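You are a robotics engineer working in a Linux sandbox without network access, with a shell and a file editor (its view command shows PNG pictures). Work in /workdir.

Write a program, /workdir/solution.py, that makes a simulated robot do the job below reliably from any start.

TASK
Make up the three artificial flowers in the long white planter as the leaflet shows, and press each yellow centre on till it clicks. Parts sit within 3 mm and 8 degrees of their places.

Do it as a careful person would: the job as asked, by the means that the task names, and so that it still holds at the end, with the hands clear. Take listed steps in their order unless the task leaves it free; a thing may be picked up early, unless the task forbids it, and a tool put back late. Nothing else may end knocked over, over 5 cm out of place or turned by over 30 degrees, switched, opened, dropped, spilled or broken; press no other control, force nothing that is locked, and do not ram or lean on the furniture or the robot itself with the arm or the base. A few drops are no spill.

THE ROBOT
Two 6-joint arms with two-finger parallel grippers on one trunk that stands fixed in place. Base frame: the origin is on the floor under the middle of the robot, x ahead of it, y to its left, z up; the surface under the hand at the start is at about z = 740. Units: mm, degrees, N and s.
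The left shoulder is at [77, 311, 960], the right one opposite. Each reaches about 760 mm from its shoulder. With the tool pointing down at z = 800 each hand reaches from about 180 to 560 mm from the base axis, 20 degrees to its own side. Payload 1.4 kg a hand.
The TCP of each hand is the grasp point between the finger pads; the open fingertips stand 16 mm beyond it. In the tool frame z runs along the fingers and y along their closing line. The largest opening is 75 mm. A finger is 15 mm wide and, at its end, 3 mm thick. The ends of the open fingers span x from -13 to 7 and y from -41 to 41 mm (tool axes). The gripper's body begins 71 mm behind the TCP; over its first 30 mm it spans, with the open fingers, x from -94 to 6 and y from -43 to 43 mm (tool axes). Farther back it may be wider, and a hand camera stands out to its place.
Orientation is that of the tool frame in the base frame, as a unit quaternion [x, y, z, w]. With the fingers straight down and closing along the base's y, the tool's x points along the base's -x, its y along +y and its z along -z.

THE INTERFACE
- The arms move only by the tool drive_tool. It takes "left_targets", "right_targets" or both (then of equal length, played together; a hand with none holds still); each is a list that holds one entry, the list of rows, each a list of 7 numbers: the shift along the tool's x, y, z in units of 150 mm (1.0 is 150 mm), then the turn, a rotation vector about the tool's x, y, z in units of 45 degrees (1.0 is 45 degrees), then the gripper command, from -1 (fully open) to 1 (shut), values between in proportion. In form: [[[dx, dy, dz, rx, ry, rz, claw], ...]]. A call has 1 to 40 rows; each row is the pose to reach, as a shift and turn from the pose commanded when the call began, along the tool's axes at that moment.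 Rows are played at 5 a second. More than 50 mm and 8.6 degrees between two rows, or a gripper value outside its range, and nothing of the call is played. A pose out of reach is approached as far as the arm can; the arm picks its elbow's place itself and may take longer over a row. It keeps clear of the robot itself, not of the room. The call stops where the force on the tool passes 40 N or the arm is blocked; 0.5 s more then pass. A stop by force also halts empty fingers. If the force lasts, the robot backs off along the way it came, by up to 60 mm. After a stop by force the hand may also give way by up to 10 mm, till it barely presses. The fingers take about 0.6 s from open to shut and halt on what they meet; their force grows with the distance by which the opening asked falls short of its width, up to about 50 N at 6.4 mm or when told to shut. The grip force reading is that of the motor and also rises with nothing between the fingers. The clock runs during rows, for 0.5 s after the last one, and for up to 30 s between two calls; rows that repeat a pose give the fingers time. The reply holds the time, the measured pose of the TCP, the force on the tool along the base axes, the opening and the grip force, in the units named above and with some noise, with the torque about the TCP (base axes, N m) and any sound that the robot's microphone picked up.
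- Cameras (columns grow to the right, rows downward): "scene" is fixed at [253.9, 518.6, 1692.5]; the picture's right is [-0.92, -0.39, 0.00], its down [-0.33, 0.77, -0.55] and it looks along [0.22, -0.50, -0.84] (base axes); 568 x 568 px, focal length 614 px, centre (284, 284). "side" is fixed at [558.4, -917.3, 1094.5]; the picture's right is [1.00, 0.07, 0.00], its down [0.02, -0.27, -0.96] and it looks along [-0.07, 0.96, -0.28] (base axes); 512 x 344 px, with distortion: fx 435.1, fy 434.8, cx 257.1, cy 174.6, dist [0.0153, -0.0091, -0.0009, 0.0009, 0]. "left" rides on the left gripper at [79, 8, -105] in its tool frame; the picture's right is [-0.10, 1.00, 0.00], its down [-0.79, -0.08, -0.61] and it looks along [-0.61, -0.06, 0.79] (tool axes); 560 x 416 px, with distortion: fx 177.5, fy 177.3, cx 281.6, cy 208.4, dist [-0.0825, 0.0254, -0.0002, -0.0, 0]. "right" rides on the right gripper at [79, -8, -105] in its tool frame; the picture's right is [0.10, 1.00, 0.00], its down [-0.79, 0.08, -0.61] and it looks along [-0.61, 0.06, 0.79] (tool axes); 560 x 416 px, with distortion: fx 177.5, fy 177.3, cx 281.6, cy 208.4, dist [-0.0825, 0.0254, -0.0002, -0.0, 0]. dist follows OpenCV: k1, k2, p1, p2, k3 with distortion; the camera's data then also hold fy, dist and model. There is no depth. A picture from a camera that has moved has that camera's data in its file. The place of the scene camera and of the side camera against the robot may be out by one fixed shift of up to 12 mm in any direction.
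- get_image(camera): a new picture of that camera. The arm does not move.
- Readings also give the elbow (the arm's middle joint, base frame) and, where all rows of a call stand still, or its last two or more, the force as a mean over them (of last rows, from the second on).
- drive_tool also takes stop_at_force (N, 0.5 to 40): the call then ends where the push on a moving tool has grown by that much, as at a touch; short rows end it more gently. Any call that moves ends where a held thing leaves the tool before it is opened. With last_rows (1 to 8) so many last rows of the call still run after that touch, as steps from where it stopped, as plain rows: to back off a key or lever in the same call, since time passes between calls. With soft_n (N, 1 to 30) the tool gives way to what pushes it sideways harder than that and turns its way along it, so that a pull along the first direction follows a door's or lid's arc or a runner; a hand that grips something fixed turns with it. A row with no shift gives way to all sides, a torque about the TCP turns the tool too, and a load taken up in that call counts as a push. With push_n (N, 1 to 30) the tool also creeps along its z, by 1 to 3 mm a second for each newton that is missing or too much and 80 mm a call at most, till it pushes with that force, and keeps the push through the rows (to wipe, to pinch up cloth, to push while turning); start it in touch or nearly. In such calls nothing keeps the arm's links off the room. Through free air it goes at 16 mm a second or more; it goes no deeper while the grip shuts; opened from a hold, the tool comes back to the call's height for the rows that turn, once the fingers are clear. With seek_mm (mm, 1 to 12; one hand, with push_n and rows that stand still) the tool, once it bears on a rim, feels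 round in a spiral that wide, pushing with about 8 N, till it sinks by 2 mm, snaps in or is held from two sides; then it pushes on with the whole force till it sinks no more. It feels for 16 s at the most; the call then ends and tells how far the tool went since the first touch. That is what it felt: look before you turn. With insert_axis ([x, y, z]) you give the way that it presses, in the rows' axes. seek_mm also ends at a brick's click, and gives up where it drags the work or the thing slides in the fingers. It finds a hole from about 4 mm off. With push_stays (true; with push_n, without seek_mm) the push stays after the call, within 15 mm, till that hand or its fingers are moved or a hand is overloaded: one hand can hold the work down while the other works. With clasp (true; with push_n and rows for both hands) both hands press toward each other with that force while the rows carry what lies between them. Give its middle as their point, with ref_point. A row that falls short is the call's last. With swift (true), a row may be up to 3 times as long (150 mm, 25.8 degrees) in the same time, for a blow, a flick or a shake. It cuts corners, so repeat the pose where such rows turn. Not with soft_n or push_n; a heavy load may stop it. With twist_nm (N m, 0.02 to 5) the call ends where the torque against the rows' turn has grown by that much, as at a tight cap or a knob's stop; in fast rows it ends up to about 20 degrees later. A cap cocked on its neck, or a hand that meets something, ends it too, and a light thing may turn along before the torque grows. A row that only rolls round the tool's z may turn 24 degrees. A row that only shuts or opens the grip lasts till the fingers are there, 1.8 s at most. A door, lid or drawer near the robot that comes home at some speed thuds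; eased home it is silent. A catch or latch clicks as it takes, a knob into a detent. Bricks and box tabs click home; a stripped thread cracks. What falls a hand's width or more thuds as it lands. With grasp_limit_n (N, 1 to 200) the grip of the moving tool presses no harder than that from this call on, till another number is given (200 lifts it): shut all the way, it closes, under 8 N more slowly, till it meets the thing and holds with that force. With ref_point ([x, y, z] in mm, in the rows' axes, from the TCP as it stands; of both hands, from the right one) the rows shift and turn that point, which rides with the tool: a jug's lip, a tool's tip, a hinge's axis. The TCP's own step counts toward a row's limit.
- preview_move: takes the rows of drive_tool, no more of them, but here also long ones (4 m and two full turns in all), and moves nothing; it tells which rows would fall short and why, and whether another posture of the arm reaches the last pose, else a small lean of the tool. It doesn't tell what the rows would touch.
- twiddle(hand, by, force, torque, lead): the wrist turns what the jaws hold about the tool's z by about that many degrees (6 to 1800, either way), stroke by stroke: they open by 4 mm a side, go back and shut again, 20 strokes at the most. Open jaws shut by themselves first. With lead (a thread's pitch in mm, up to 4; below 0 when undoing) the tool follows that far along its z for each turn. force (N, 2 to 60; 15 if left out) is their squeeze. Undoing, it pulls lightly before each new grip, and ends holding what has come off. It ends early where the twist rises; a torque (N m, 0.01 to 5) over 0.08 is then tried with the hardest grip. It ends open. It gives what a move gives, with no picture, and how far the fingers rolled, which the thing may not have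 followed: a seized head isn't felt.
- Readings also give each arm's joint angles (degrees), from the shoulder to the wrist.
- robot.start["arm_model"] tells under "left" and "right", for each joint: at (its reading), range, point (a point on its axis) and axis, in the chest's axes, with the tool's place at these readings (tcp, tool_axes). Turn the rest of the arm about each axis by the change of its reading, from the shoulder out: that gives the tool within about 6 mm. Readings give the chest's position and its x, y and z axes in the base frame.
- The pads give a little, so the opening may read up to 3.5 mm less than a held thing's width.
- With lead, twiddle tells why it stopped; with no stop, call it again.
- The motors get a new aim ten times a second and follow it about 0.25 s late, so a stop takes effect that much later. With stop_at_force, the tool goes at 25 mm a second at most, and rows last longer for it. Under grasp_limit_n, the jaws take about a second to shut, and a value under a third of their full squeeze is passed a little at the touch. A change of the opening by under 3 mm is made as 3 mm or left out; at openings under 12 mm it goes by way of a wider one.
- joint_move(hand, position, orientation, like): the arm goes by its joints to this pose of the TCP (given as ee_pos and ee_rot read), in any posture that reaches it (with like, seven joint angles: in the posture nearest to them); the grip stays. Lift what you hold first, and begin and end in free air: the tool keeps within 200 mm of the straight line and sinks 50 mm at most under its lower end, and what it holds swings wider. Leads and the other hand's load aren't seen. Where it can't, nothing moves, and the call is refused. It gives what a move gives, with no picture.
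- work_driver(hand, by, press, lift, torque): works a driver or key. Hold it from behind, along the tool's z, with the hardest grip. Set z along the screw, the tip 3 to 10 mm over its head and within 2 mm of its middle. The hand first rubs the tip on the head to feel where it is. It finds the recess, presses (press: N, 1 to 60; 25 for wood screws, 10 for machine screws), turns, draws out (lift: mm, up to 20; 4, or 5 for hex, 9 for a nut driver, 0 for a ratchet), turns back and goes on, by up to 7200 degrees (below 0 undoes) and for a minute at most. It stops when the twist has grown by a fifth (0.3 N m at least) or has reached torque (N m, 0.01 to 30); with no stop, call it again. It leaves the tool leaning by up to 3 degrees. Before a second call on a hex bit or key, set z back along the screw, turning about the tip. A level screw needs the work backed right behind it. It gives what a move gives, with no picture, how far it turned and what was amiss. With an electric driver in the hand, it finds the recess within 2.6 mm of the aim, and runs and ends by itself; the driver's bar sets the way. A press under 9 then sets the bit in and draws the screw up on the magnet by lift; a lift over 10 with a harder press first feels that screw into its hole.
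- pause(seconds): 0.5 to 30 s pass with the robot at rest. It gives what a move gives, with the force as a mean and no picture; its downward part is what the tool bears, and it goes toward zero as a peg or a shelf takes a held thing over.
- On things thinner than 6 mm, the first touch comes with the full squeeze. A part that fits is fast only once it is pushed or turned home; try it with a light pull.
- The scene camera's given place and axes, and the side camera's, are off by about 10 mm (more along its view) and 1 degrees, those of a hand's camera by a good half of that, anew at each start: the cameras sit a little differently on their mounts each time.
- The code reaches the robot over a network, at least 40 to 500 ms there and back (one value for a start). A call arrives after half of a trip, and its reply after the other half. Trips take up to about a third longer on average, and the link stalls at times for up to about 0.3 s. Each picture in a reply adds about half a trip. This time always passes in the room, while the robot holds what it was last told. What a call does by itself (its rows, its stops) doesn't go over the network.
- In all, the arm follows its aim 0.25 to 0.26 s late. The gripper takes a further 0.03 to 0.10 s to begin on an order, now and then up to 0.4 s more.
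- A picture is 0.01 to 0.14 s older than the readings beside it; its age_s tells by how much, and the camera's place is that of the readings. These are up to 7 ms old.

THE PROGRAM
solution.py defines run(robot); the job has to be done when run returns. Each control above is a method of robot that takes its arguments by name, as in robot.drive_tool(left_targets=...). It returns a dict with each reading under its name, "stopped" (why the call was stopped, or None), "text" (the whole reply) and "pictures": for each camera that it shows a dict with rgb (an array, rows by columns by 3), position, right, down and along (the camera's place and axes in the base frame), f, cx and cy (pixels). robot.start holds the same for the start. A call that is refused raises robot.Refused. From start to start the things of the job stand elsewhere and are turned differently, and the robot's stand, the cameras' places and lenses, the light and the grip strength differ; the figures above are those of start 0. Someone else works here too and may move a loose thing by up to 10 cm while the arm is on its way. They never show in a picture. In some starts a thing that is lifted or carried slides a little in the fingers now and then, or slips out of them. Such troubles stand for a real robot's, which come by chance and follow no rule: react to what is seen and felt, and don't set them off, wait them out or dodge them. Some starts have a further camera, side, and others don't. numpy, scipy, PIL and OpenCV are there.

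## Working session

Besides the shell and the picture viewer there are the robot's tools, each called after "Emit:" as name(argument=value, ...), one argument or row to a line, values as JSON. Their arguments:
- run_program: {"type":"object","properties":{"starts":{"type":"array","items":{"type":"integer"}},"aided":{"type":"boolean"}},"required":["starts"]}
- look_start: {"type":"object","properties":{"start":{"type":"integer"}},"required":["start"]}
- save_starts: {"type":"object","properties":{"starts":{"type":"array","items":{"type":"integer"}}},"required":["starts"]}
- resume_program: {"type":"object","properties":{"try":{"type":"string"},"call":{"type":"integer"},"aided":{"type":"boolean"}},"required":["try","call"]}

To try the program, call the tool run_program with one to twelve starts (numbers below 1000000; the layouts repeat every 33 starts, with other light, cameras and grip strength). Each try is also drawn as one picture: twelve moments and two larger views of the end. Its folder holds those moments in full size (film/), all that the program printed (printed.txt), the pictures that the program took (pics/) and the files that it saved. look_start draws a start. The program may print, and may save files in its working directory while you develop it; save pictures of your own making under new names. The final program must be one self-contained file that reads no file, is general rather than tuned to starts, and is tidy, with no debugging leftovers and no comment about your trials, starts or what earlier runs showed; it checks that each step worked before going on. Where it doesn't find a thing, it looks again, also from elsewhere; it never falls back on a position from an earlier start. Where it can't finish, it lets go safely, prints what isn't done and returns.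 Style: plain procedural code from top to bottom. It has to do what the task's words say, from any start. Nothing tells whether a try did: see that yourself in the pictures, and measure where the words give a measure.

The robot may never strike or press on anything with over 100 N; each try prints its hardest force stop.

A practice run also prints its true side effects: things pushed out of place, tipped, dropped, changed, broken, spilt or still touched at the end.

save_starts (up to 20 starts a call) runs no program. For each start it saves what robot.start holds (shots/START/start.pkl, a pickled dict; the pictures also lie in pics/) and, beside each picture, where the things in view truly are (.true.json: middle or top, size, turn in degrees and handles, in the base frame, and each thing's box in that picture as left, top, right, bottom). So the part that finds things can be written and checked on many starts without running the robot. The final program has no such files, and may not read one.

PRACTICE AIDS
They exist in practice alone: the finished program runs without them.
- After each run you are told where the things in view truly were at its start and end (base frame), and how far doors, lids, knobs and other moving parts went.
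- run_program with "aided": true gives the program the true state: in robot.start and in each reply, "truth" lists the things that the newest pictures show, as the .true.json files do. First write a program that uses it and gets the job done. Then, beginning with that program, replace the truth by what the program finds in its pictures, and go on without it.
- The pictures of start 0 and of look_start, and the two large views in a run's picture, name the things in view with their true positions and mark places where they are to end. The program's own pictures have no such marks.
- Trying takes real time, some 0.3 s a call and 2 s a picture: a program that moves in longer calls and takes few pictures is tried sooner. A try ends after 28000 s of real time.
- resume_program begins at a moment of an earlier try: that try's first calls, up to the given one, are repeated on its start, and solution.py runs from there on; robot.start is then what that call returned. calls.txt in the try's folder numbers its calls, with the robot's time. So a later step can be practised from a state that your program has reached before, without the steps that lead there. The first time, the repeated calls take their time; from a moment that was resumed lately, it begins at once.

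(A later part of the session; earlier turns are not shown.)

Emit:
run_program(
  starts=[0,1,14,31],
  aided=true,
)

```text
start 0: the program ran to its end; ended at 632 s after 481 calls; force stops 0; side effects: none; picture: runs/025_start0/film.png
truly, at the start (base frame, mm): flower planter middle [531.0, -54.0, 770.0], turned -84.0 degrees; flower stem middle [647.0, 336.0, 819.0], turned 60.0 degrees; leaf collar middle [587.0, 371.0, 772.0], turned -30.0 degrees; large petal ring middle [570.0, -323.0, 756.0], turned 93.0 degrees; small petal ring middle [489.0, -398.0, 757.0], turned 93.0 degrees; flower stem middle [612.0, 275.0, 819.0], turned 60.0 degrees; leaf collar middle [551.0, 310.0, 772.0], turned -30.0 degrees; large petal ring middle [574.0, -393.0, 756.0], turned 93.0 degrees; small petal ring middle [482.0, -258.0, 757.0], turned 93.0 degrees; flower stem middle [576.0, 215.0, 819.0], turned 60.0 degrees; leaf collar middle [516.0, 250.0, 772.0], turned -30.0 degrees; large petal ring middle [567.0, -253.0, 756.0], turned 93.0 degrees; small petal ring middle [485.0, -328.0, 757.0], turned 93.0 degrees; flower centre middle [528.0, 405.0, 770.0], turned 60.0 degrees; flower centre middle [493.0, 345.0, 770.0], turned 60.0 degrees; flower centre middle [457.0, 285.0, 770.0], turned 60.0 degrees
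truly, at the end (base frame, mm): flower planter middle [531.0, -54.0, 770.0], turned -84.0 degrees; flower stem middle [525.0, 16.0, 829.0], turned 29.0 degrees; leaf collar middle [524.0, 16.0, 839.0], turned 6.0 degrees; large petal ring middle [524.0, 17.0, 887.0], turned 120.0 degrees; small petal ring middle [489.0, -396.0, 757.0], turned 96.0 degrees; flower stem middle [531.0, -56.0, 850.0], turned 26.0 degrees; leaf collar middle [531.0, -57.0, 859.0], turned -50.0 degrees; large petal ring middle [531.0, -59.0, 907.0], turned 125.0 degrees; small petal ring middle [482.0, -256.0, 757.0], turned 93.0 degrees; flower stem middle [538.0, -123.0, 829.0], turned 34.0 degrees; leaf collar middle [538.0, -123.0, 839.0], turned 7.0 degrees; large petal ring middle [537.0, -123.0, 887.0], turned 122.0 degrees; small petal ring middle [485.0, -327.0, 757.0], turned 93.0 degrees; flower centre middle [528.0, 405.0, 770.0], turned 60.0 degrees; flower centre middle [493.0, 345.0, 770.0], turned 60.0 degrees; flower centre middle [458.0, 285.0, 770.0], turned 60.0 degrees

start 1: the program ran to its end; ended at 215 s after 162 calls; force stops 0; side effects: fl leaves2 is still touched; picture: runs/025_start1/film.png
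truly, at the start (base frame, mm): flower planter middle [546.0, -64.0, 770.0], turned -92.0 degrees; flower stem middle [611.0, 405.0, 819.0], turned 99.0 degrees; leaf collar middle [541.0, 394.0, 772.0], turned 9.0 degrees; large petal ring middle [585.0, -323.0, 756.0], turned 87.0 degrees; small petal ring middle [495.0, -389.0, 757.0], turned 87.0 degrees; flower stem middle [621.0, 335.0, 819.0], turned 99.0 degrees; leaf collar middle [552.0, 324.0, 772.0], turned 9.0 degrees; large petal ring middle [580.0, -393.0, 756.0], turned 87.0 degrees; small petal ring middle [504.0, -249.0, 757.0], turned 87.0 degrees; flower stem middle [632.0, 266.0, 819.0], turned 99.0 degrees; leaf collar middle [563.0, 255.0, 772.0], turned 9.0 degrees; large petal ring middle [589.0, -253.0, 756.0], turned 87.0 degrees; small petal ring middle [500.0, -319.0, 757.0], turned 87.0 degrees; flower centre middle [474.0, 383.0, 770.0], turned 99.0 degrees; flower centre middle [485.0, 314.0, 770.0], turned 99.0 degrees; flower centre middle [496.0, 245.0, 770.0], turned 99.0 degrees
truly, at the end (base frame, mm): flower planter middle [546.0, -64.0, 770.0], turned -92.0 degrees; flower stem middle [548.0, 6.0, 829.0], turned 58.0 degrees; leaf collar middle [542.0, 393.0, 772.0], turned 8.0 degrees; large petal ring middle [585.0, -323.0, 756.0], turned 87.0 degrees; small petal ring middle [495.0, -389.0, 757.0], turned 87.0 degrees; flower stem middle [546.0, -64.0, 849.0], turned 62.0 degrees; leaf collar middle [552.0, 323.0, 772.0], turned 8.0 degrees; large petal ring middle [580.0, -393.0, 756.0], turned 87.0 degrees; small petal ring middle [504.0, -249.0, 757.0], turned 87.0 degrees; flower stem middle [544.0, -134.0, 829.0], turned 54.0 degrees; leaf collar middle [545.0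, -134.0, 889.0], turned 1.0 degrees; large petal ring middle [589.0, -253.0, 756.0], turned 87.0 degrees; small petal ring middle [500.0, -319.0, 757.0], turned 87.0 degrees; flower centre middle [475.0, 383.0, 770.0], turned 98.0 degrees; flower centre middle [485.0, 314.0, 770.0], turned 98.0 degrees; flower centre middle [495.0, 245.0, 770.0], turned 98.0 degrees

start 14: the program ran to its end; ended at 390 s after 333 calls; force stops 0; side effects: fl leaves0 is still touched; picture: runs/025_start14/film.png
truly, at the start (base frame, mm): flower planter middle [544.0, -54.0, 770.0], turned -91.0 degrees; flower stem middle [661.0, 371.0, 819.0], turned 80.0 degrees; leaf collar middle [592.0, 383.0, 772.0], turned -10.0 degrees; large petal ring middle [557.0, -324.0, 756.0], turned 111.0 degrees; small petal ring middle [503.0, -421.0, 757.0], turned 111.0 degrees; flower stem middle [649.0, 302.0, 819.0], turned 80.0 degrees; leaf collar middle [580.0, 314.0, 772.0], turned -10.0 degrees; large petal ring middle [582.0, -389.0, 756.0], turned 111.0 degrees; small petal ring middle [453.0, -290.0, 757.0], turned 111.0 degrees; flower stem middle [636.0, 233.0, 819.0], turned 80.0 degrees; leaf collar middle [567.0, 245.0, 772.0], turned -10.0 degrees; large petal ring middle [532.0, -259.0, 756.0], turned 111.0 degrees; small petal ring middle [478.0, -355.0, 757.0], turned 111.0 degrees; flower centre middle [525.0, 395.0, 770.0], turned 80.0 degrees; flower centre middle [513.0, 326.0, 770.0], turned 80.0 degrees; flower centre middle [501.0, 258.0, 770.0], turned 80.0 degrees
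truly, at the end (base frame, mm): flower planter middle [544.0, -54.0, 770.0], turned -91.0 degrees; flower stem middle [545.0, 16.0, 829.0], turned 40.0 degrees; leaf collar middle [546.0, 15.0, 891.0], turned -1.0 degrees; large petal ring middle [557.0, -324.0, 756.0], turned 111.0 degrees; small petal ring middle [503.0, -421.0, 757.0], turned 111.0 degrees; flower stem middle [543.0, -54.0, 849.0], turned 43.0 degrees; leaf collar middle [543.0, -54.0, 859.0], turned -55.0 degrees; large petal ring middle [582.0, -389.0, 756.0], turned 111.0 degrees; small petal ring middle [453.0, -290.0, 757.0], turned 111.0 degrees; flower stem middle [543.0, -125.0, 829.0], turned 44.0 degrees; leaf collar middle [543.0, -124.0, 839.0], turned 4.0 degrees; large petal ring middle [532.0, -259.0, 756.0], turned 111.0 degrees; small petal ring middle [478.0, -355.0, 757.0], turned 111.0 degrees; flower centre middle [525.0, 396.0, 770.0], turned 80.0 degrees; flower centre middle [513.0, 327.0, 770.0], turned 80.0 degrees; flower centre middle [500.0, 258.0, 770.0], turned 80.0 degrees

start 31: the program ran to its end; ended at 185 s after 136 calls; force stops 0; side effects: fl leaves2 is still touched; picture: runs/025_start31/film.png
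truly, at the start (base frame, mm): flower planter middle [555.0, -40.0, 770.0], turned -110.0 degrees; flower stem middle [620.0, 396.0, 819.0], turned 97.0 degrees; leaf collar middle [551.0, 387.0, 772.0], turned 7.0 degrees; large petal ring middle [562.0, -325.0, 756.0], turned 96.0 degrees; small petal ring middle [485.0, -404.0, 757.0], turned 96.0 degrees; flower stem middle [629.0, 326.0, 819.0], turned 97.0 degrees; leaf collar middle [559.0, 318.0, 772.0], turned 7.0 degrees; large petal ring middle [569.0, -394.0, 756.0], turned 96.0 degrees; small petal ring middle [470.0, -265.0, 757.0], turned 96.0 degrees; flower stem middle [637.0, 257.0, 819.0], turned 97.0 degrees; leaf collar middle [568.0, 248.0, 772.0], turned 7.0 degrees; large petal ring middle [554.0, -255.0, 756.0], turned 96.0 degrees; small petal ring middle [477.0, -335.0, 757.0], turned 96.0 degrees; flower centre middle [483.0, 379.0, 770.0], turned 97.0 degrees; flower centre middle [492.0, 310.0, 770.0], turned 97.0 degrees; flower centre middle [500.0, 240.0, 770.0], turned 97.0 degrees
truly, at the end (base frame, mm): flower planter middle [555.0, -40.0, 770.0], turned -110.0 degrees; flower stem middle [579.0, 25.0, 829.0], turned 60.0 degrees; leaf collar middle [551.0, 387.0, 772.0], turned 7.0 degrees; large petal ring middle [562.0, -325.0, 756.0], turned 96.0 degrees; small petal ring middle [485.0, -404.0, 757.0], turned 96.0 degrees; flower stem middle [555.0, -40.0, 849.0], turned 62.0 degrees; leaf collar middle [559.0, 317.0, 772.0], turned 7.0 degrees; large petal ring middle [569.0, -394.0, 756.0], turned 96.0 degrees; small petal ring middle [470.0, -265.0, 757.0], turned 96.0 degrees; flower stem middle [530.0, -105.0, 830.0], turned 62.0 degrees; leaf collar middle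 [529.0, -104.0, 887.0], turned -20.0 degrees; large petal ring middle [554.0, -255.0, 756.0], turned 96.0 degrees; small petal ring middle [477.0, -335.0, 757.0], turned 96.0 degrees; flower centre middle [500.0, 240.0, 770.0], turned 97.0 degrees; petal board middle [522.0, -330.0, 748.0], turned -84.0 degrees; flower leaflet middle [818.0, -57.0, 873.0], turned -96.0 degrees
```

```bash
cd /workdir && for d in runs/025*; do echo $d; grep -E "^END|UNFIN|THREAD|PRESS|MISS|!!" $d/out.txt | cut -c1-170; done
```

```text
runs/025_start0
  THREAD s0 4.181401061371616 sights 3
END s0 (538 -124 829 y33 t0) stem (538 -124 829 y33 t0) planter (531 -54 770 y-84 t0)
  THREAD s1 9.541398689147172 sights 2
END s1 (531 -54 849 y27 t0) stem (531 -54 849 y27 t0) planter (531 -54 770 y-84 t0)
  THREAD s2 9.563519772166956 sights 5
END s2 (524 16 829 y27 t0) stem (524 16 829 y27 t0) planter (531 -54 770 y-84 t0)
  MISS 16.6 [ 544.6 -130.9  953.6]
  THREAD C0 -1.1177694800458085 sights 3
  THREAD C0 8.037857754615857 sights 18
END C0 (538 -123 839 y7 t0) stem (538 -124 829 y34 t0) planter (531 -54 770 y-84 t0)
  THREAD C1 1.917261879466082 sights 4
  THREAD C1 13.08502856398104 sights 9
END C1 (531 -54 859 y-49 t0) stem (531 -54 849 y26 t0) planter (531 -54 770 y-84 t0)
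  THREAD C2 2.9220366758864884 sights 3
  THREAD C2 13.95529667404628 sights 23
END C2 (524 16 839 y5 t0) stem (524 16 829 y29 t0) planter (531 -54 770 y-84 t0)
  THREAD L0 14.457897734254061 sights 8
END L0 (537 -123 887 y122 t0) stem (538 -123 829 y34 t0) planter (531 -54 770 y-84 t0)
  THREAD L1 12.88391224732527 sights 3
END L1 (530 -53 907 y127 t0) stem (531 -54 849 y26 t0) planter (531 -54 770 y-84 t0)
  THREAD L2 13.541986559983002 sights 9
END L2 (524 17 887 y120 t0) stem (525 16 829 y29 t0) planter (531 -54 770 y-84 t0)
UNFINISHED S0 a small ring can't be taken from its peg
runs/025_start1
  THREAD s0 6.08547411494942 sights 4
END s0 (544 -134 829 y54 t0) stem (544 -134 829 y54 t0) planter (546 -64 770 y-92 t0)
  THREAD s1 8.042441559853614 sights 11
END s1 (546 -64 849 y62 t0) stem (546 -64 849 y62 t0) planter (546 -64 770 y-92 t0)
  THREAD s2 8.328596325077456 sights 4
END s2 (548 6 829 y58 t0) stem (548 6 829 y58 t0) planter (546 -64 770 y-92 t0)
  MISS 8.6 [ 547.8 -131.6  953.6]
  THREAD C0 -1.2245522364341923 sights 3
  THREAD C0 None sights 9
UNFINISHED C0 a leaf collar doesn't go down its stem
runs/025_start14
  THREAD s0 5.054690511304102 sights 2
END s0 (542 -124 829 y44 t0) stem (542 -124 829 y44 t0) planter (544 -54 770 y-91 t0)
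  THREAD s1 8.567863965525135 sights 4
END s1 (543 -54 849 y43 t0) stem (543 -54 849 y43 t0) planter (544 -54 770 y-91 t0)
  THREAD s2 8.974842163732205 sights 10
END s2 (545 16 829 y40 t0) stem (545 16 829 y40 t0) planter (544 -54 770 y-91 t0)
  MISS 1.8 [ 537.  -123.7  953.6]
  THREAD C0 5.258947452862344 sights 5
  THREAD C0 7.070914889603387 sights 17
END C0 (543 -124 839 y4 t0) stem (543 -125 829 y44 t0) planter (544 -54 770 y-91 t0)
  THREAD C1 2.534391737159922 sights 3
  THREAD C1 10.865774664739206 sights 8
END C1 (543 -54 859 y-55 t0) stem (543 -54 849 y43 t0) planter (544 -54 770 y-91 t0)
  THREAD C2 -5.149639953930659 sights 21
  THREAD C2 None sights 27
UNFINISHED C2 a leaf collar doesn't go down its stem
runs/025_start31
  THREAD s0 5.742955133373357 sights 3
END s0 (530 -105 829 y62 t0) stem (530 -105 829 y62 t0) planter (555 -40 770 y-110 t0)
  THREAD s1 9.178856468531194 sights 5
END s1 (555 -40 849 y62 t0) stem (555 -40 849 y62 t0) planter (555 -40 770 y-110 t0)
  THREAD s2 7.5180778992857995 sights 3
END s2 (579 25 829 y60 t0) stem (579 25 829 y60 t0) planter (555 -40 770 y-110 t0)
  THREAD C0 1.1748836900627566 sights 4
  THREAD C0 None sights 9
UNFINISHED C0 a leaf collar doesn't go down its stem
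```

```bash
cd /workdir; ls; ls src runs | head -80; wc -l src/*.py; cat mk.sh ck.sh
```

```text
ck.sh
lib0.py
mk.sh
pics
runs
shots
solution.py
src
src_old
start0
tmp
runs:
003_start0
004_start0
005_start0
006_start0
007_start0
007_start1
008_start0
008_start14
008_start2
008_start31
008_start8
009_start0
009_start14
010_start0
011_start0
012_start0
013_start0
014_start0
015_start0
015_start14
015_start2
015_start31
016_start0
016_start14
016_start31
017_start0
017_start14
017_start2
017_start31
018_start0
018_start14
019_start31
020_start1
020_start20
020_start28
020_start3
020_start5
020_start8
021_start31
022_start0
022_start5
022_start9
023_start31
024_start31
025_start0
025_start1
025_start14
025_start31

src:
a_geom.py
b_see.py
c0_const.py
d_move.py
e_look.py
f_glide.py
g_parts.py
h_steps.py
x_dev.py
  132 src/a_geom.py
   96 src/b_see.py
   46 src/c0_const.py
   63 src/d_move.py
  132 src/e_look.py
  118 src/f_glide.py
  181 src/g_parts.py
  343 src/h_steps.py
  100 src/x_dev.py
 1211 total
#!/bin/bash
cd /workdir; cat src/a_geom.py src/c0_const.py src/b_see.py src/d_move.py src/e_look.py src/f_glide.py src/g_parts.py src/h_steps.py src/x_dev.py > solution.py; cat >> solution.py
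#!/bin/bash
# appends a checkpoint of an earlier try to solution.py
python - "$1" "$2" >> /workdir/solution.py <<'P'
import sys,glob
print("CK =",repr(open(glob.glob(f'/workdir/runs/{sys.argv[1]}*')[0]+f'/ck_{sys.argv[2]}.pkl','rb').read()))
P
```

```bash
cd /workdir; cat src/a_geom.py src/c0_const.py src/b_see.py src/d_move.py
```

```text
import cv2
import numpy as np
from scipy.ndimage import gaussian_filter1d, map_coordinates
from scipy.spatial.transform import Rotation

UP = np.array([0.0, 0.0, 1.0])
DRIVEN = [0, 1, 3, 4, 5, 6]          # the six real joints among the seven readings


# ---------------------------------------------------------------- geometry

def unit(v):
    return v / np.linalg.norm(v, axis=-1, keepdims=True)


def turn(vector):
    """Rotation matrix of a rotation vector in degrees."""
    return cv2.Rodrigues(np.radians(np.asarray(vector, float)))[0]


def turn_of(matrix):
    return np.degrees(Rotation.from_matrix(matrix).as_rotvec())


def along(yaw):
    return np.array([np.cos(np.radians(yaw)), np.sin(np.radians(yaw)), 0.0])


def bearing(v):
    return np.degrees(np.arctan2(v[1], v[0]))


def wrap(angle, period=360.0):
    return (angle + period / 2) % period - period / 2


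def attitude(heading, pitch):
    """Tool axes with level jaws, the fingers raised by pitch from straight down."""
    return turn([0, 0, heading]) @ turn([0, -pitch, 0]) @ np.diag([-1.0, 1.0, -1.0])


def placed(pose, points):
    """Points of a thing that stands at pose (x, y, yaw), in the base frame."""
    return np.asarray(points, float) @ turn([0, 0, pose[2]]).T + [pose[0], pose[1], 0.0]


def forward(arm, q):
    """Tool position, tool axes, and the Jacobians (per degree) of position and turn."""
    model = arm["model"]
    rot, shift, points, axes = np.eye(3), arm["chest"].copy(), [], []
    for angle, i in zip(q, DRIVEN):
        axis, point = unit(np.array(model["axis"][i])), np.array(model["point"][i])
        points.append(rot @ point + shift)
        axes.append(rot @ axis)
        step = turn(axis * (angle - model["at"][i]))
        shift = shift + rot @ (point - step @ point)
        rot = rot @ step
    tcp = rot @ model["tcp"] + shift
    axes = np.array(axes)
    return tcp, rot @ arm["tool_axes"], np.radians(np.cross(axes, tcp - np.array(points))).T, axes.T


def inverse(arm, tcp, axes, q):
    """Joint angles near q for a tool pose, and by how much they miss it."""
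    q = np.array(q, float)
    for _ in range(60):
        at, rot, jp, jr = forward(arm, q)
        miss = np.r_[tcp - at, 3.0 * turn_of(axes @ rot.T)]
        if np.linalg.norm(miss) < 0.003:
            break
        jac = np.vstack([jp, 3.0 * jr])
        step = np.linalg.solve(jac.T @ jac + 0.005 * np.eye(6), jac.T @ miss)
        q = np.clip(q + step * min(1.0, 12.0 / np.abs(step).max()), *arm["limits"].T)
    return q, np.linalg.norm(miss)


# ---------------------------------------------------------------- pictures

def make_view(picture):
    rgb = picture["rgb"].astype(np.float32)
    fy = picture.get("fy", picture["f"])
    return {"rgb": rgb, "soft": cv2.GaussianBlur(rgb, (0, 0), 0.8),
            "f": np.array([picture["f"], fy]), "c": np.array([picture["cx"], picture["cy"]]),
            "dist": np.array(picture.get("dist", np.zeros(5)), float),
            "at": np.array(picture["position"], float),
            "axes": np.array([picture["right"], picture["down"], picture["along"]], float).T}


def project(view, points):
    """Pixels of base-frame points; points behind or far beside the camera land outside."""
    local = (np.asarray(points, float) - view["at"]) @ view["axes"]
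    depth = np.maximum(local[..., 2], 1.0)
    x, y = local[..., 0] / depth, local[..., 1] / depth
    k1, k2, p1, p2, k3 = view["dist"]
    r2 = np.minimum(x * x + y * y, 9.0)
    gain = 1 + r2 * (k1 + r2 * (k2 + r2 * k3))
    u = x * gain + 2 * p1 * x * y + p2 * (r2 + 2 * x * x)
    v = y * gain + 2 * p2 * x * y + p1 * (r2 + 2 * y * y)
    pixels = np.stack([u, v], -1) * view["f"] + view["c"]
    return np.where(local[..., 2:] > 1.0, pixels, -1e4)


def rays(view, pixels):
    """Unit directions, in the base frame, through pixels."""
    (fx, fy), (cx, cy) = view["f"], view["c"]
    matrix = np.array([[fx, 0, cx], [0, fy, cy], [0, 0, 1.0]])
    flat = cv2.undistortPointsIter(np.asarray(pixels, float).reshape(-1, 1, 2), matrix, view["dist"],
                                   None, None, (cv2.TERM_CRITERIA_COUNT, 25, 0))[:, 0]
    out = unit(np.c_[flat, np.ones(len(flat))] @ view["axes"].T)
    return out.reshape(np.shape(pixels)[:-1] + (3,))


def on_level(view, pixels, z):
    way = rays(view, pixels)
    return view["at"] + way * ((z - view["at"][2]) / way[..., 2:])


def in_picture(view, pixels, margin=3):
    height, width = view["rgb"].shape[:2]
    return ((pixels >= margin) & (pixels <= [width - 1 - margin, height - 1 - margin])).all(-1)


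def sample(image, pixels):
    where = [pixels[..., 1], pixels[..., 0]]
    if image.ndim == 2:
        return map_coordinates(image, where, order=1, mode="nearest")
    return np.stack([map_coordinates(image[..., k], where, order=1, mode="nearest")
                     for k in range(image.shape[2])], -1)


def ramp(x, low, high):
    return np.clip((x - low) / (high - low), 0.0, 1.0)


# ---------------------------------------------------------------- the things and the robot

TABLE_Z, RIM_Z, FOAM_Z, CRUISE_Z = 740.0, 801.0, 797.0, 975.0
THINGS = {
    "planter": {"half": [98.0, 28.6], "rim": [102.2, 32.15], "top": FOAM_Z, "colour": "green",
                "yaw": -90, "side": (-350, 300), "shows": 0.42},
    "stem board": {"half": [100.0, 105.0], "top": 762.0, "colour": "wood", "yaw": 0, "side": (0, 650), "shows": 0.42},
    "ring board": {"half": [85.0, 105.0], "top": 748.0, "colour": "wood", "yaw": 0, "side": (-650, -30), "shows": 0.3},
}
SPACING = 70.0                                        # between the holes of the planter and the pegs of a board
SUNK = [43.5, 23.5, 43.5]                             # depths of the planter's holes, from right to left
LEAVES = [90.0, 35.0, 90.0]                           # the leaflet's angles between leaves and planter
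BEAD, NECK, STEM = 78.0, 125.0, 151.0                 # heights on a stem: its bead, the start of its pin, its tip
BAR, PIN, HUB = 7.0, 3.0, 6.0                         # thickness of a stem and of its pin, radius of a hub

# x: the row on the board; grip: the fingertips' height on the board; stub: how far the part hangs below them
COLLAR = {"name": "leaf collar", "board": "stem board", "x": -10.0, "grip": 771.0, "stub": 9.0, "pitch": 55,
          "opening": 30, "width": 12.5, "squeeze": 25}
CENTRE = {"name": "centre", "board": "stem board", "x": -78.0, "grip": 771.0, "stub": 9.0, "pitch": 55,
          "opening": 30, "width": 10.9, "squeeze": 200}
LARGE = {"name": "large ring", "board": "ring board", "x": 42.5, "grip": 753.0, "stub": 5.0, "pitch": 45,
         "opening": 66, "width": 54.7, "squeeze": 25, "pink": -1, "onto": 23.0,
         "petals": 7, "lip": 1.4, "rise": 0.7, "cleft": 10.5}
SMALL = {"name": "small ring", "board": "ring board", "x": -42.5, "grip": 754.0, "stub": 6.0, "pitch": 45,
         "opening": 54, "width": 41.0, "squeeze": 25, "pink": 1, "onto": 10.0,
         "petals": 6, "lip": 0.5, "rise": 1.0, "cleft": 11.5}

CORNER = np.array([6.0, 0.0, 16.0])                   # the fingertips' lowest corner, in tool axes
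BAND = np.array([0.45, 1.7, 1.1, 1.2, 0.9, 0.8])      # degrees by which friction lets a joint trail
SAG = np.array([0.0, 0.3, 0.15, 0.1, 0.0, 0.0])       # degrees by which a joint rests past its command
LEAD = np.array([BAND - SAG, -BAND - SAG])            # degrees by which a command has to lead, up and down
KICK = np.array([1.3, 1.3, 1.3, 1.55, 1.25, 1.3])     # bands by which a pulse has to lead to move a joint
GIVE = 0.46                                           # share of the rest of a pulse that the joint follows
STIFFNESS = np.array([80.0, 80, 80, 10, 10, 10])      # N m a radian
SHOULDER = np.eye(6)[1]

# An arm's state: what its readings miss, where its camera sits and where the things stand.
OFFSET, DRIFT, MOUNT, LEAN = slice(0, 6), slice(6, 12), slice(12, 15), slice(15, 18)
POSE = {"planter": slice(18, 21), "stem board": slice(21, 24), "ring board": slice(24, 27)}
SPREAD = np.r_[0.1, 1.5, 1.5, 3, 2, 3, [0.35] * 6, 7, 5, 8, 0.5, 0.5, 0.5, [25, 25, 8] * 3]


class Unfinished(Exception):
    """The job can't go on."""




def balance(view, white):
    """Takes the camera's colour cast out and adds how green, wooden and so on each pixel is."""
    for key in ("rgb", "soft"):
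        view[key] = view[key] * (white.mean() / white).astype(np.float32)
    r, g, b = np.moveaxis(view["soft"], -1, 0)
    warm = (r - b) / (r + 8)
    view["green"] = ramp((g - np.maximum(r, b)) / (g + 8), 0.05, 0.16)
    view["pink"] = ramp((r - g) / (r + 8), 0.3, 0.42) * ramp((b - g) / (r + 8), 0.0, 0.08)
    view["wood"] = (ramp(warm, 0.12, 0.22) * ramp((r - g) / (r + 8), 0.03, 0.1) * ramp(r, 35, 55)
                    * ramp((g - b) / (g + 8), 0.03, 0.1) * ramp((g - b) / (g + 8), 0.62, 0.52))


def golden(colour):
    """How much a colour is like the yellow of the centres."""
    r, g, b = np.moveaxis(colour, -1, 0)
    return ramp((g - b) / (g + 8), 0.35, 0.6) * ramp((r - g) / (r + 8), -0.05, 0.03)


def outline(kind, pose, eye):
    """Points round a thing's coloured face as seen from eye, with their outward directions."""
    thing = THINGS[kind]
    eye = turn([0, 0, -pose[2]]) @ (eye - [pose[0], pose[1], 0.0])
    sides = [(0, 1), (1, 1), (0, -1), (1, -1)]
    reach, level = [], []
    for axis, sign in sides:
        half, z = thing["half"][axis], thing["top"]
        if kind == "planter":
            rim = thing["rim"][axis]
            half = min(half, rim + (rim - sign * eye[axis]) * (RIM_Z - z) / max(eye[2] - RIM_Z, 5.0))
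        elif sign * eye[axis] > half:
            z = TABLE_Z
        reach.append(half)
        level.append(z)
    points, outward = [], []
    for k, (axis, sign) in enumerate(sides):
        low, high = -reach[3 - axis] + 5, reach[1 - axis] - 5
        side = np.zeros((max(int((high - low) / 4), 2), 3))
        side[:, axis], side[:, 2] = sign * reach[k], level[k]
        side[:, 1 - axis] = np.linspace(low, high, len(side))
        points.append(side)
        outward.append(np.tile(sign * np.eye(3)[axis], (len(side), 1)))
    return np.vstack(points), np.vstack(outward)


def peak(values, allowed=True):
    """Index, with its fraction, and height of the highest allowed value in each row."""
    k = np.clip(np.where(allowed, values, -np.inf).argmax(1), 1, values.shape[1] - 2)
    a, b, c = (values[np.arange(len(k)), k + d] for d in (-1, 0, 1))
    return k + np.clip(0.5 * (a - c) / np.minimum(a - 2 * b + c, -1e-6), -1, 1), b


def find_outline(view, kind, pose, reach):
    """Where the outline's points really are in the picture: (points, pixels, normals)."""
    points, outward = outline(kind, pose, view["at"])
    pixels = project(view, placed(pose, points))
    tangent = unit(project(view, placed(pose, points + np.cross(UP, outward))) - pixels + 1e-9)
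    normal = np.c_[tangent[:, 1], -tangent[:, 0]]
    normal *= np.sign(((project(view, placed(pose, points + outward)) - pixels) * normal).sum(1))[:, None]
    steps = np.arange(-reach - 2, reach + 2.01, 0.5)
    line = pixels[:, None] + steps[:, None] * normal[:, None]
    colour = sample(view[THINGS[kind]["colour"]], line)
    blue = sample(view["soft"][..., 2], line)
    inside, outside = slice(0, -8), slice(8, None)
    fits = colour[:, inside] * (1 - colour[:, outside]) * ramp(blue[:, outside] / (blue[:, inside] + 5), 1.1, 1.4)
    rise = blue[:, 5:-3] - blue[:, 3:-5]
    if reach > 4:
        fits *= fits[:, ::-1].cumsum(1)[:, ::-1] < 9
    index, strength = peak(rise * (gaussian_filter1d(fits, 1.5, axis=1) if reach > 3 else fits.max(1)[:, None]))
    found = pixels + (index * 0.5 - reach)[:, None] * normal
    good = (strength > 4) & (fits.max(1) > 0.4) & in_picture(view, found, 5) & (index > 0.5) & (index < 4 * reach - 0.5)
    return points[good], (found - 0.24 * normal)[good], normal[good], int(in_picture(view, pixels, 5).sum())


def search(view, kind):
    """Best match (x, y, yaw) of a thing's coloured face anywhere on the table, and its score."""
    thing, cell = THINGS[kind], 4.0
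    xs, ys = np.arange(250, 860, cell), np.arange(*thing["side"], cell)
    grid = np.stack([*np.meshgrid(xs, ys, indexing="ij"), np.full((len(xs), len(ys)), thing["top"])], -1)
    pixels = project(view, grid)
    seen = in_picture(view, pixels)
    value = (sample(view[thing["colour"]], pixels) * seen).astype(np.float32)
    offsets = np.stack(np.meshgrid(*[np.arange(-44, 45) * cell] * 2, indexing="ij"), -1)
    best = (-1.0, None)
    for yaw in np.arange(-45, 46, 5.0) + thing["yaw"]:
        beyond = (np.abs(offsets @ turn([0, 0, yaw])[:2, :2]) - thing["half"]).max(-1)
        face, band = beyond < 0, (beyond > 4) & (beyond < 28)
        score = cv2.filter2D(value, -1, (face / face.sum() - band / band.sum()).astype(np.float32),
                             borderType=cv2.BORDER_CONSTANT)
        i, j = np.unravel_index(score.argmax(), score.shape)
        if score[i, j] > best[0]:
            best = (score[i, j], np.array([xs[i], ys[j], yaw]))
    return best[1], best[0]


# ---------------------------------------------------------------- moving an arm

def read(arm, reply):
    """Takes an arm's readings from a reply."""
    hand = arm["hand"]
    axes = Rotation.from_quat(reply[hand + "_ee_rot"]).as_matrix()
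    rough = np.array(reply[hand + "_joint angles"], float)[DRIVEN]
    arm["q"] = inverse(arm, np.array(reply[hand + "_ee_pos"], float), axes, rough)[0]
    arm["width"] = reply[hand + "_width"]
    arm["force"] = np.array(reply[hand + "_ft_force"], float)


def make_arm(robot, hand):
    model = robot.start["arm_model"][hand]
    arm = {"robot": robot, "hand": hand, "model": model, "side": 1 if hand == "left" else -1,
           "chest": np.array(robot.start["chest position"], float),
           "tool_axes": Rotation.from_matrix(np.array(model["tool_axes"]).T).as_matrix(),
           "limits": np.array([model["range"][i] for i in DRIVEN], float), "claw": -1.0,
           "lead": LEAD.copy(), "kick": np.array([KICK, KICK])}
    read(arm, robot.start)
    arm["command"] = arm["q"].copy()
    view, (tcp, axes) = make_view(robot.start["pictures"][hand]), forward(arm, arm["q"])[:2]
    arm["eye"] = (view["at"] - tcp) @ axes
    arm["eye_axes"] = Rotation.from_matrix(axes.T @ view["axes"]).as_matrix()
    arm["state"], arm["cov"], arm["found"] = np.zeros(len(SPREAD)), np.diag(SPREAD ** 2), set()
    return arm


def play(arm, commands, **options):
    """Sends joint commands as rows; steps that are too long for one row are split."""
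    poses = [forward(arm, arm["command"])[:2]]
    steps, stride = [arm["command"]], 3 if options.get("swift") else 1
    for command in commands:
        at, axes = forward(arm, command)[:2]
        length = max(np.linalg.norm(at - poses[-1][0]) / 46, np.linalg.norm(turn_of(axes @ poses[-1][1].T)) / 8)
        count = int(length / stride) + 1
        for q in np.linspace(steps[-1], command, count + 1)[1:]:
            steps.append(q)
            poses.append(forward(arm, q)[:2])
    for first in range(0, len(steps) - 1, 40):
        origin, frame = poses[first]
        rows = [[*map(float, (at - origin) @ frame / 150), *map(float, turn_of(frame.T @ axes) / 45), arm["claw"]]
                for at, axes in poses[first + 1:first + 41]]
        reply = arm["robot"].drive_tool(**{arm["hand"] + "_targets": [rows]}, **options)
        read(arm, reply)
        arm["command"] = steps[first + len(rows)]
        if reply["stopped"]:
            anchor(arm, arm["q"] - SAG)
            break
    return reply


def anchor(arm, q):
    """Sets the command anew, in absolute terms."""
    at, axes = forward(arm, q)[:2]
    reply = arm["robot"].joint_move(hand=arm["hand"], position=at.tolist(),
                                    orientation=Rotation.from_matrix(axes).as_quat().tolist(),
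                                    like=np.insert(q, 2, 0.0).tolist())
    read(arm, reply)
    arm["command"] = np.array(q, float)
    return reply
```

```bash
cd /workdir; cat src/e_look.py src/f_glide.py
```

```text
# ---------------------------------------------------------------- knowing where things are

def tool_of(arm, q=None, state=None):
    """True position and axes of the tool at joint readings q."""
    q, state = arm["q"] if q is None else q, arm["state"] if state is None else state
    return forward(arm, q + state[OFFSET] + state[DRIFT])[:2]


def aimed(arm, view, state=None):
    """The view with the camera where the arm's state puts it."""
    state = arm["state"] if state is None else state
    tcp, axes = tool_of(arm, view["q"], state)
    return dict(view, tcp=tcp, tool=axes, at=tcp + axes @ (arm["eye"] + state[MOUNT]),
                axes=axes @ turn(state[LEAN]) @ arm["eye_axes"])


def photo(arm):
    view = make_view(arm["robot"].get_image(camera=arm["hand"])["pictures"][arm["hand"]])
    axes = view["axes"] @ arm["eye_axes"].T
    view["q"] = inverse(arm, view["at"] - axes @ arm["eye"], axes, arm["q"])[0]
    if "white" in arm:
        balance(view, arm["white"])
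    return aimed(arm, view)


def improve(prior, cov, state, misses, noise, outlier):
    """A few robust Gauss-Newton steps on an arm's state; returns it with its covariance."""
    known = np.linalg.inv(cov)
    for _ in range(3):
        miss = misses(state)
        jac = np.array([(misses(state + step) - miss) / 0.01 for step in 0.01 * np.eye(len(state))]).T
        weight = 1 / (1 + (miss / outlier) ** 2) / noise ** 2
        normal = known + jac.T @ (jac * weight[:, None])
        state = state - np.linalg.solve(normal, known @ (state - prior) + jac.T @ (weight * miss))
    return state, np.linalg.inv(normal)


def loosen(cov, part, spread):
    """The covariance with one part of the state taken as unknown again."""
    cov = cov.copy()
    cov[part, :], cov[:, part] = 0.0, 0.0
    cov[part, part] = np.diag(np.square(spread))
    return cov


def fit_outline(arm, view, kind, prior, cov, reaches):
    """The arm's state fitted to a thing's outline, and the share of that outline that agrees."""
    state = prior
    for reach in reaches:
        points, found, normal, total = find_outline(aimed(arm, view, state), kind, state[POSE[kind]], reach)
        if len(points) < 25:
            return prior, cov, 0.0

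        def misses(x):
            return ((project(aimed(arm, view, x), placed(x[POSE[kind]], points)) - found) * normal).sum(1)

        state, fitted = improve(prior, cov, state, misses, *[max(reach / 3, 0.7)] * 2)
    return state, fitted, (np.abs(misses(state)) < 0.9).sum() / total


def locate(arm, view, kind):
    """Finds a thing in a view, near its last place or else anywhere; tells whether it did."""
    prior, cov = arm["state"].copy(), loosen(arm["cov"], DRIFT, SPREAD[DRIFT])
    prior[DRIFT], part, share = 0.0, POSE[kind], 0.0
    if kind in arm["found"]:
        cov[part, part] += np.diag([4.0, 4.0, 1.0]) ** 2
        state, fitted, share = fit_outline(arm, view, kind, prior, cov, (12, 7, 4, 2))
    if share < 0.6:
        prior[part], score = search(aimed(arm, view, prior), kind)
        cov = loosen(cov, part, SPREAD[part])
        prior[part] = fit_outline(arm, view, kind, prior, cov, (24, 16, 12))[0][part]
        prior[part.stop - 1] = THINGS[kind]["yaw"] + wrap(prior[part.stop - 1] - THINGS[kind]["yaw"], 90)
        again = fit_outline(arm, view, kind, prior, cov, (20, 12, 7, 4, 2))
        if score > 0.25 and again[2] > share + 0.05:
            state, fitted, share = again
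    if share < THINGS[kind]["shows"]:
        return False
    arm["state"], arm["cov"] = state, fitted
    arm["found"].add(kind)
    arm["share"] = share
    return True


def find_fingertips(view):
    """Pixels of the two fingertips, which have to stand out against the bare table."""
    soft = view["soft"]
    grey = soft.mean(2)
    cx, cy = np.round(view["c"]).astype(int)
    body = np.median(grey[-50:-5, cx - 15:cx + 15])
    bright = np.percentile(grey[cy - 90:cy, cx - 90:cx + 90], 80)
    dark = (grey < body + 0.3 * (bright - body)) & (soft.max(2) - soft.min(2) < 0.3 * grey + 3)
    dark[:cy - 60], dark[:, :cx - 110], dark[:, cx + 110:] = False, False, False
    labels = cv2.connectedComponents(cv2.morphologyEx(dark.astype(np.uint8), cv2.MORPH_OPEN, np.ones((3, 3))))[1]
    hand = labels == np.bincount(labels[-50:-5, cx - 15:cx + 15].ravel(), minlength=2)[1:].argmax() + 1
    ys, xs = np.nonzero(hand)
    tips = []
    for side in (xs < cx, xs >= cx):
        if not side.any():
            return None
        y = ys[side].min()
        x = int(xs[side][ys[side] <= y + 1].mean())
        rows, columns = np.arange(y + 2, y + 12), np.arange(x - 14, x + 15)
        patch = grey[rows][:, columns]
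        weight = ramp(patch, np.percentile(patch, 75) * 0.8, np.percentile(patch, 75) * 0.55)
        middle = np.polyfit(rows, (weight * columns).sum(1) / (weight.sum(1) + 1e-6), 1)
        down = np.arange(y + 4, y - 7, -0.25)
        profile = sample(grey, np.c_[np.polyval(middle, down), down])
        half = (profile[0] + np.median(profile[-8:])) / 2
        k = max(np.argmax(profile > half), 1)
        row = np.interp(half, profile[k - 1:k + 1], down[k - 1:k + 1])
        tips.append([np.polyval(middle, row), row])
    return np.array(tips)


def fit_mount(arm, view):
    """Tells the camera's true place on the hand from the open fingertips."""
    found = find_fingertips(view)
    if found is None:
        return False
    tips = np.array([[5.0, side * (arm["width"] + 3.5) / 2, 16.0] for side in (-1, 1)])

    def misses(x):
        seen = aimed(arm, view, x)
        return (project(seen, seen["tcp"] + tips @ seen["tool"].T) - found).ravel()

    state, cov = improve(arm["state"], arm["cov"], arm["state"], misses, 0.5, np.inf)
    if np.abs(misses(state)).max() > 1.5 or np.abs(state[MOUNT]).max() > 30:
        return False
    arm["state"], arm["cov"] = state, cov
    return True


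# ---------------------------------------------------------------- moving against the joints' friction

def solve(arm, tcp, axes, q):
    """The joint readings at which the tool truly has a pose, and by how much they miss it."""
    offset = arm["state"][OFFSET] + arm["state"][DRIFT]
    q, miss = inverse(arm, np.asarray(tcp, float), axes, q + offset)
    return q - offset, miss


def led(arm, q, way):
    """The command that brings joints to q when they move up (way 1), down (-1) or rest (0)."""
    up, down = arm["lead"]
    return q + (up + down) / 2 + way * (up - down) / 2


def follow(arm, path, free=True, **options):
    """Takes the joints through a list of readings and lets them rest; in free air it learns their friction."""
    steps = np.diff([arm["q"], *path], axis=0)
    way = np.clip(steps / 0.02, -1, 1) * (np.abs(steps).sum(0) > 0.15)
    commands = list(led(arm, path, way))
    reply = play(arm, commands + [commands[-1]] * 2 + [led(arm, path[-1], 0)], **options)
    if free and not reply["stopped"]:
        for side, sign in enumerate((1, -1)):
            sure = (way[-3:] * sign > 0.99).all(0) & (steps[-6:].sum(0) * sign > 1.0)
            arm["lead"][side] += 0.3 * sure * np.clip(path[-1] - arm["q"], -0.6, 0.6)
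        arm["lead"] = np.clip(arm["lead"], LEAD - 0.6, LEAD + 0.6)
    return reply


def line(arm, poses, speed):
    """Joint readings, a row apart, along straight lines through poses (tcp, axes)."""
    (at, now), path = tool_of(arm), [arm["q"]]
    for k, (tcp, axes) in enumerate(poses):
        twist = turn_of(axes @ now.T)
        count = int(np.ceil(max(np.linalg.norm(tcp - at), 4 * np.linalg.norm(twist), 0.1) / (speed * 0.2)))
        shares = np.arange(1, count + 1) / count
        if k == len(poses) - 1 and speed > 60:
            shares = np.r_[shares[:-1], 1 - 0.45 / count, 1 - 0.12 / count, 1]
        for share in shares:
            path.append(solve(arm, at + share * (tcp - at), turn(share * twist) @ now, path[-1])[0])
        at, now = np.asarray(tcp, float), axes
    return np.array(path[1:])


def glide(arm, *poses, speed=160.0, **options):
    return follow(arm, line(arm, poses, speed), **options)


def set_claw(arm, opening, **options):
    arm["claw"] = float(1 - opening / 37.5)
    return play(arm, [arm["command"]] * 2, **options)


def radial(arm, point):
    """The heading at which the wrist stays straight."""
    return bearing(np.asarray(point)[:2] - arm["model"]["point"][0][:2])


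def levers(arm, point):
    """How far a point that rides with the tool goes for a degree of each joint."""
    tcp, _, shifts, turns = forward(arm, arm["q"] + arm["state"][OFFSET] + arm["state"][DRIFT])
    return shifts + np.radians(np.cross(turns.T, point - tcp)).T


def nudge(arm, step):
    """Moves joints by a fraction of a degree with one short pulse, which gets past their friction."""
    way = np.sign(step) * (np.abs(step) > 0.03)
    kick = np.where(way > 0, *arm["kick"])
    return play(arm, [led(arm, arm["q"] + way * np.abs(step) / GIVE, way * kick), led(arm, arm["q"] + step, 0)])


def dip(arm, depth, speed=15.0):
    """Lowers the tool by the shoulder alone, so that the other joints stay as they are."""
    step = SHOULDER * depth / -levers(arm, tool_of(arm)[0])[2, 1]
    way = SHOULDER * np.sign(depth)
    start = arm["command"] + SHOULDER * (led(arm, arm["q"], 0) - arm["command"])
    lead = led(arm, np.zeros(6), way) - led(arm, np.zeros(6), 0)
    count = int(abs(depth) / speed / 0.2) + 1
    return play(arm, [start + lead + step * min(k / count, 1) for k in range(count + 3)] + [start + step])


def corner(arm):
    tcp, axes = tool_of(arm)
    return tcp + axes @ CORNER


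def tips_at(point, heading, pitch):
    """The tool pose that has the fingertips' lowest corner at point."""
    axes = attitude(heading, pitch)
    return point - axes @ CORNER, axes


def eye_at(arm, point, heading, pitch):
    """The tool pose that has the hand's camera at point."""
    axes = attitude(heading, pitch)
    return point - axes @ (arm["eye"] + arm["state"][MOUNT]), axes


def lift(arm, height, speed=50.0):
    """Moves the tool straight up, or down, while it may be touching something."""
    tcp, axes = tool_of(arm)
    return glide(arm, (tcp + height * UP, axes), speed=speed, free=False)


def travel(arm, pose):
    """Goes to a pose, over the tops of the flowers unless it is close by."""
    here = tool_of(arm)
    if np.linalg.norm((pose[0] - here[0])[:2]) < 40:
        return glide(arm, pose)
    high = [(np.r_[tcp[:2], CRUISE_Z], axes) for tcp, axes in (here, pose) if tcp[2] < CRUISE_Z - 5]
    return glide(arm, *high, pose)


def push(arm, force):
    """The command that makes the fingertips press straight down with that force where they are."""
    return led(arm, arm["q"], 0) - np.degrees(np.degrees(levers(arm, corner(arm))[2]) / 1000 * force / STIFFNESS)
```

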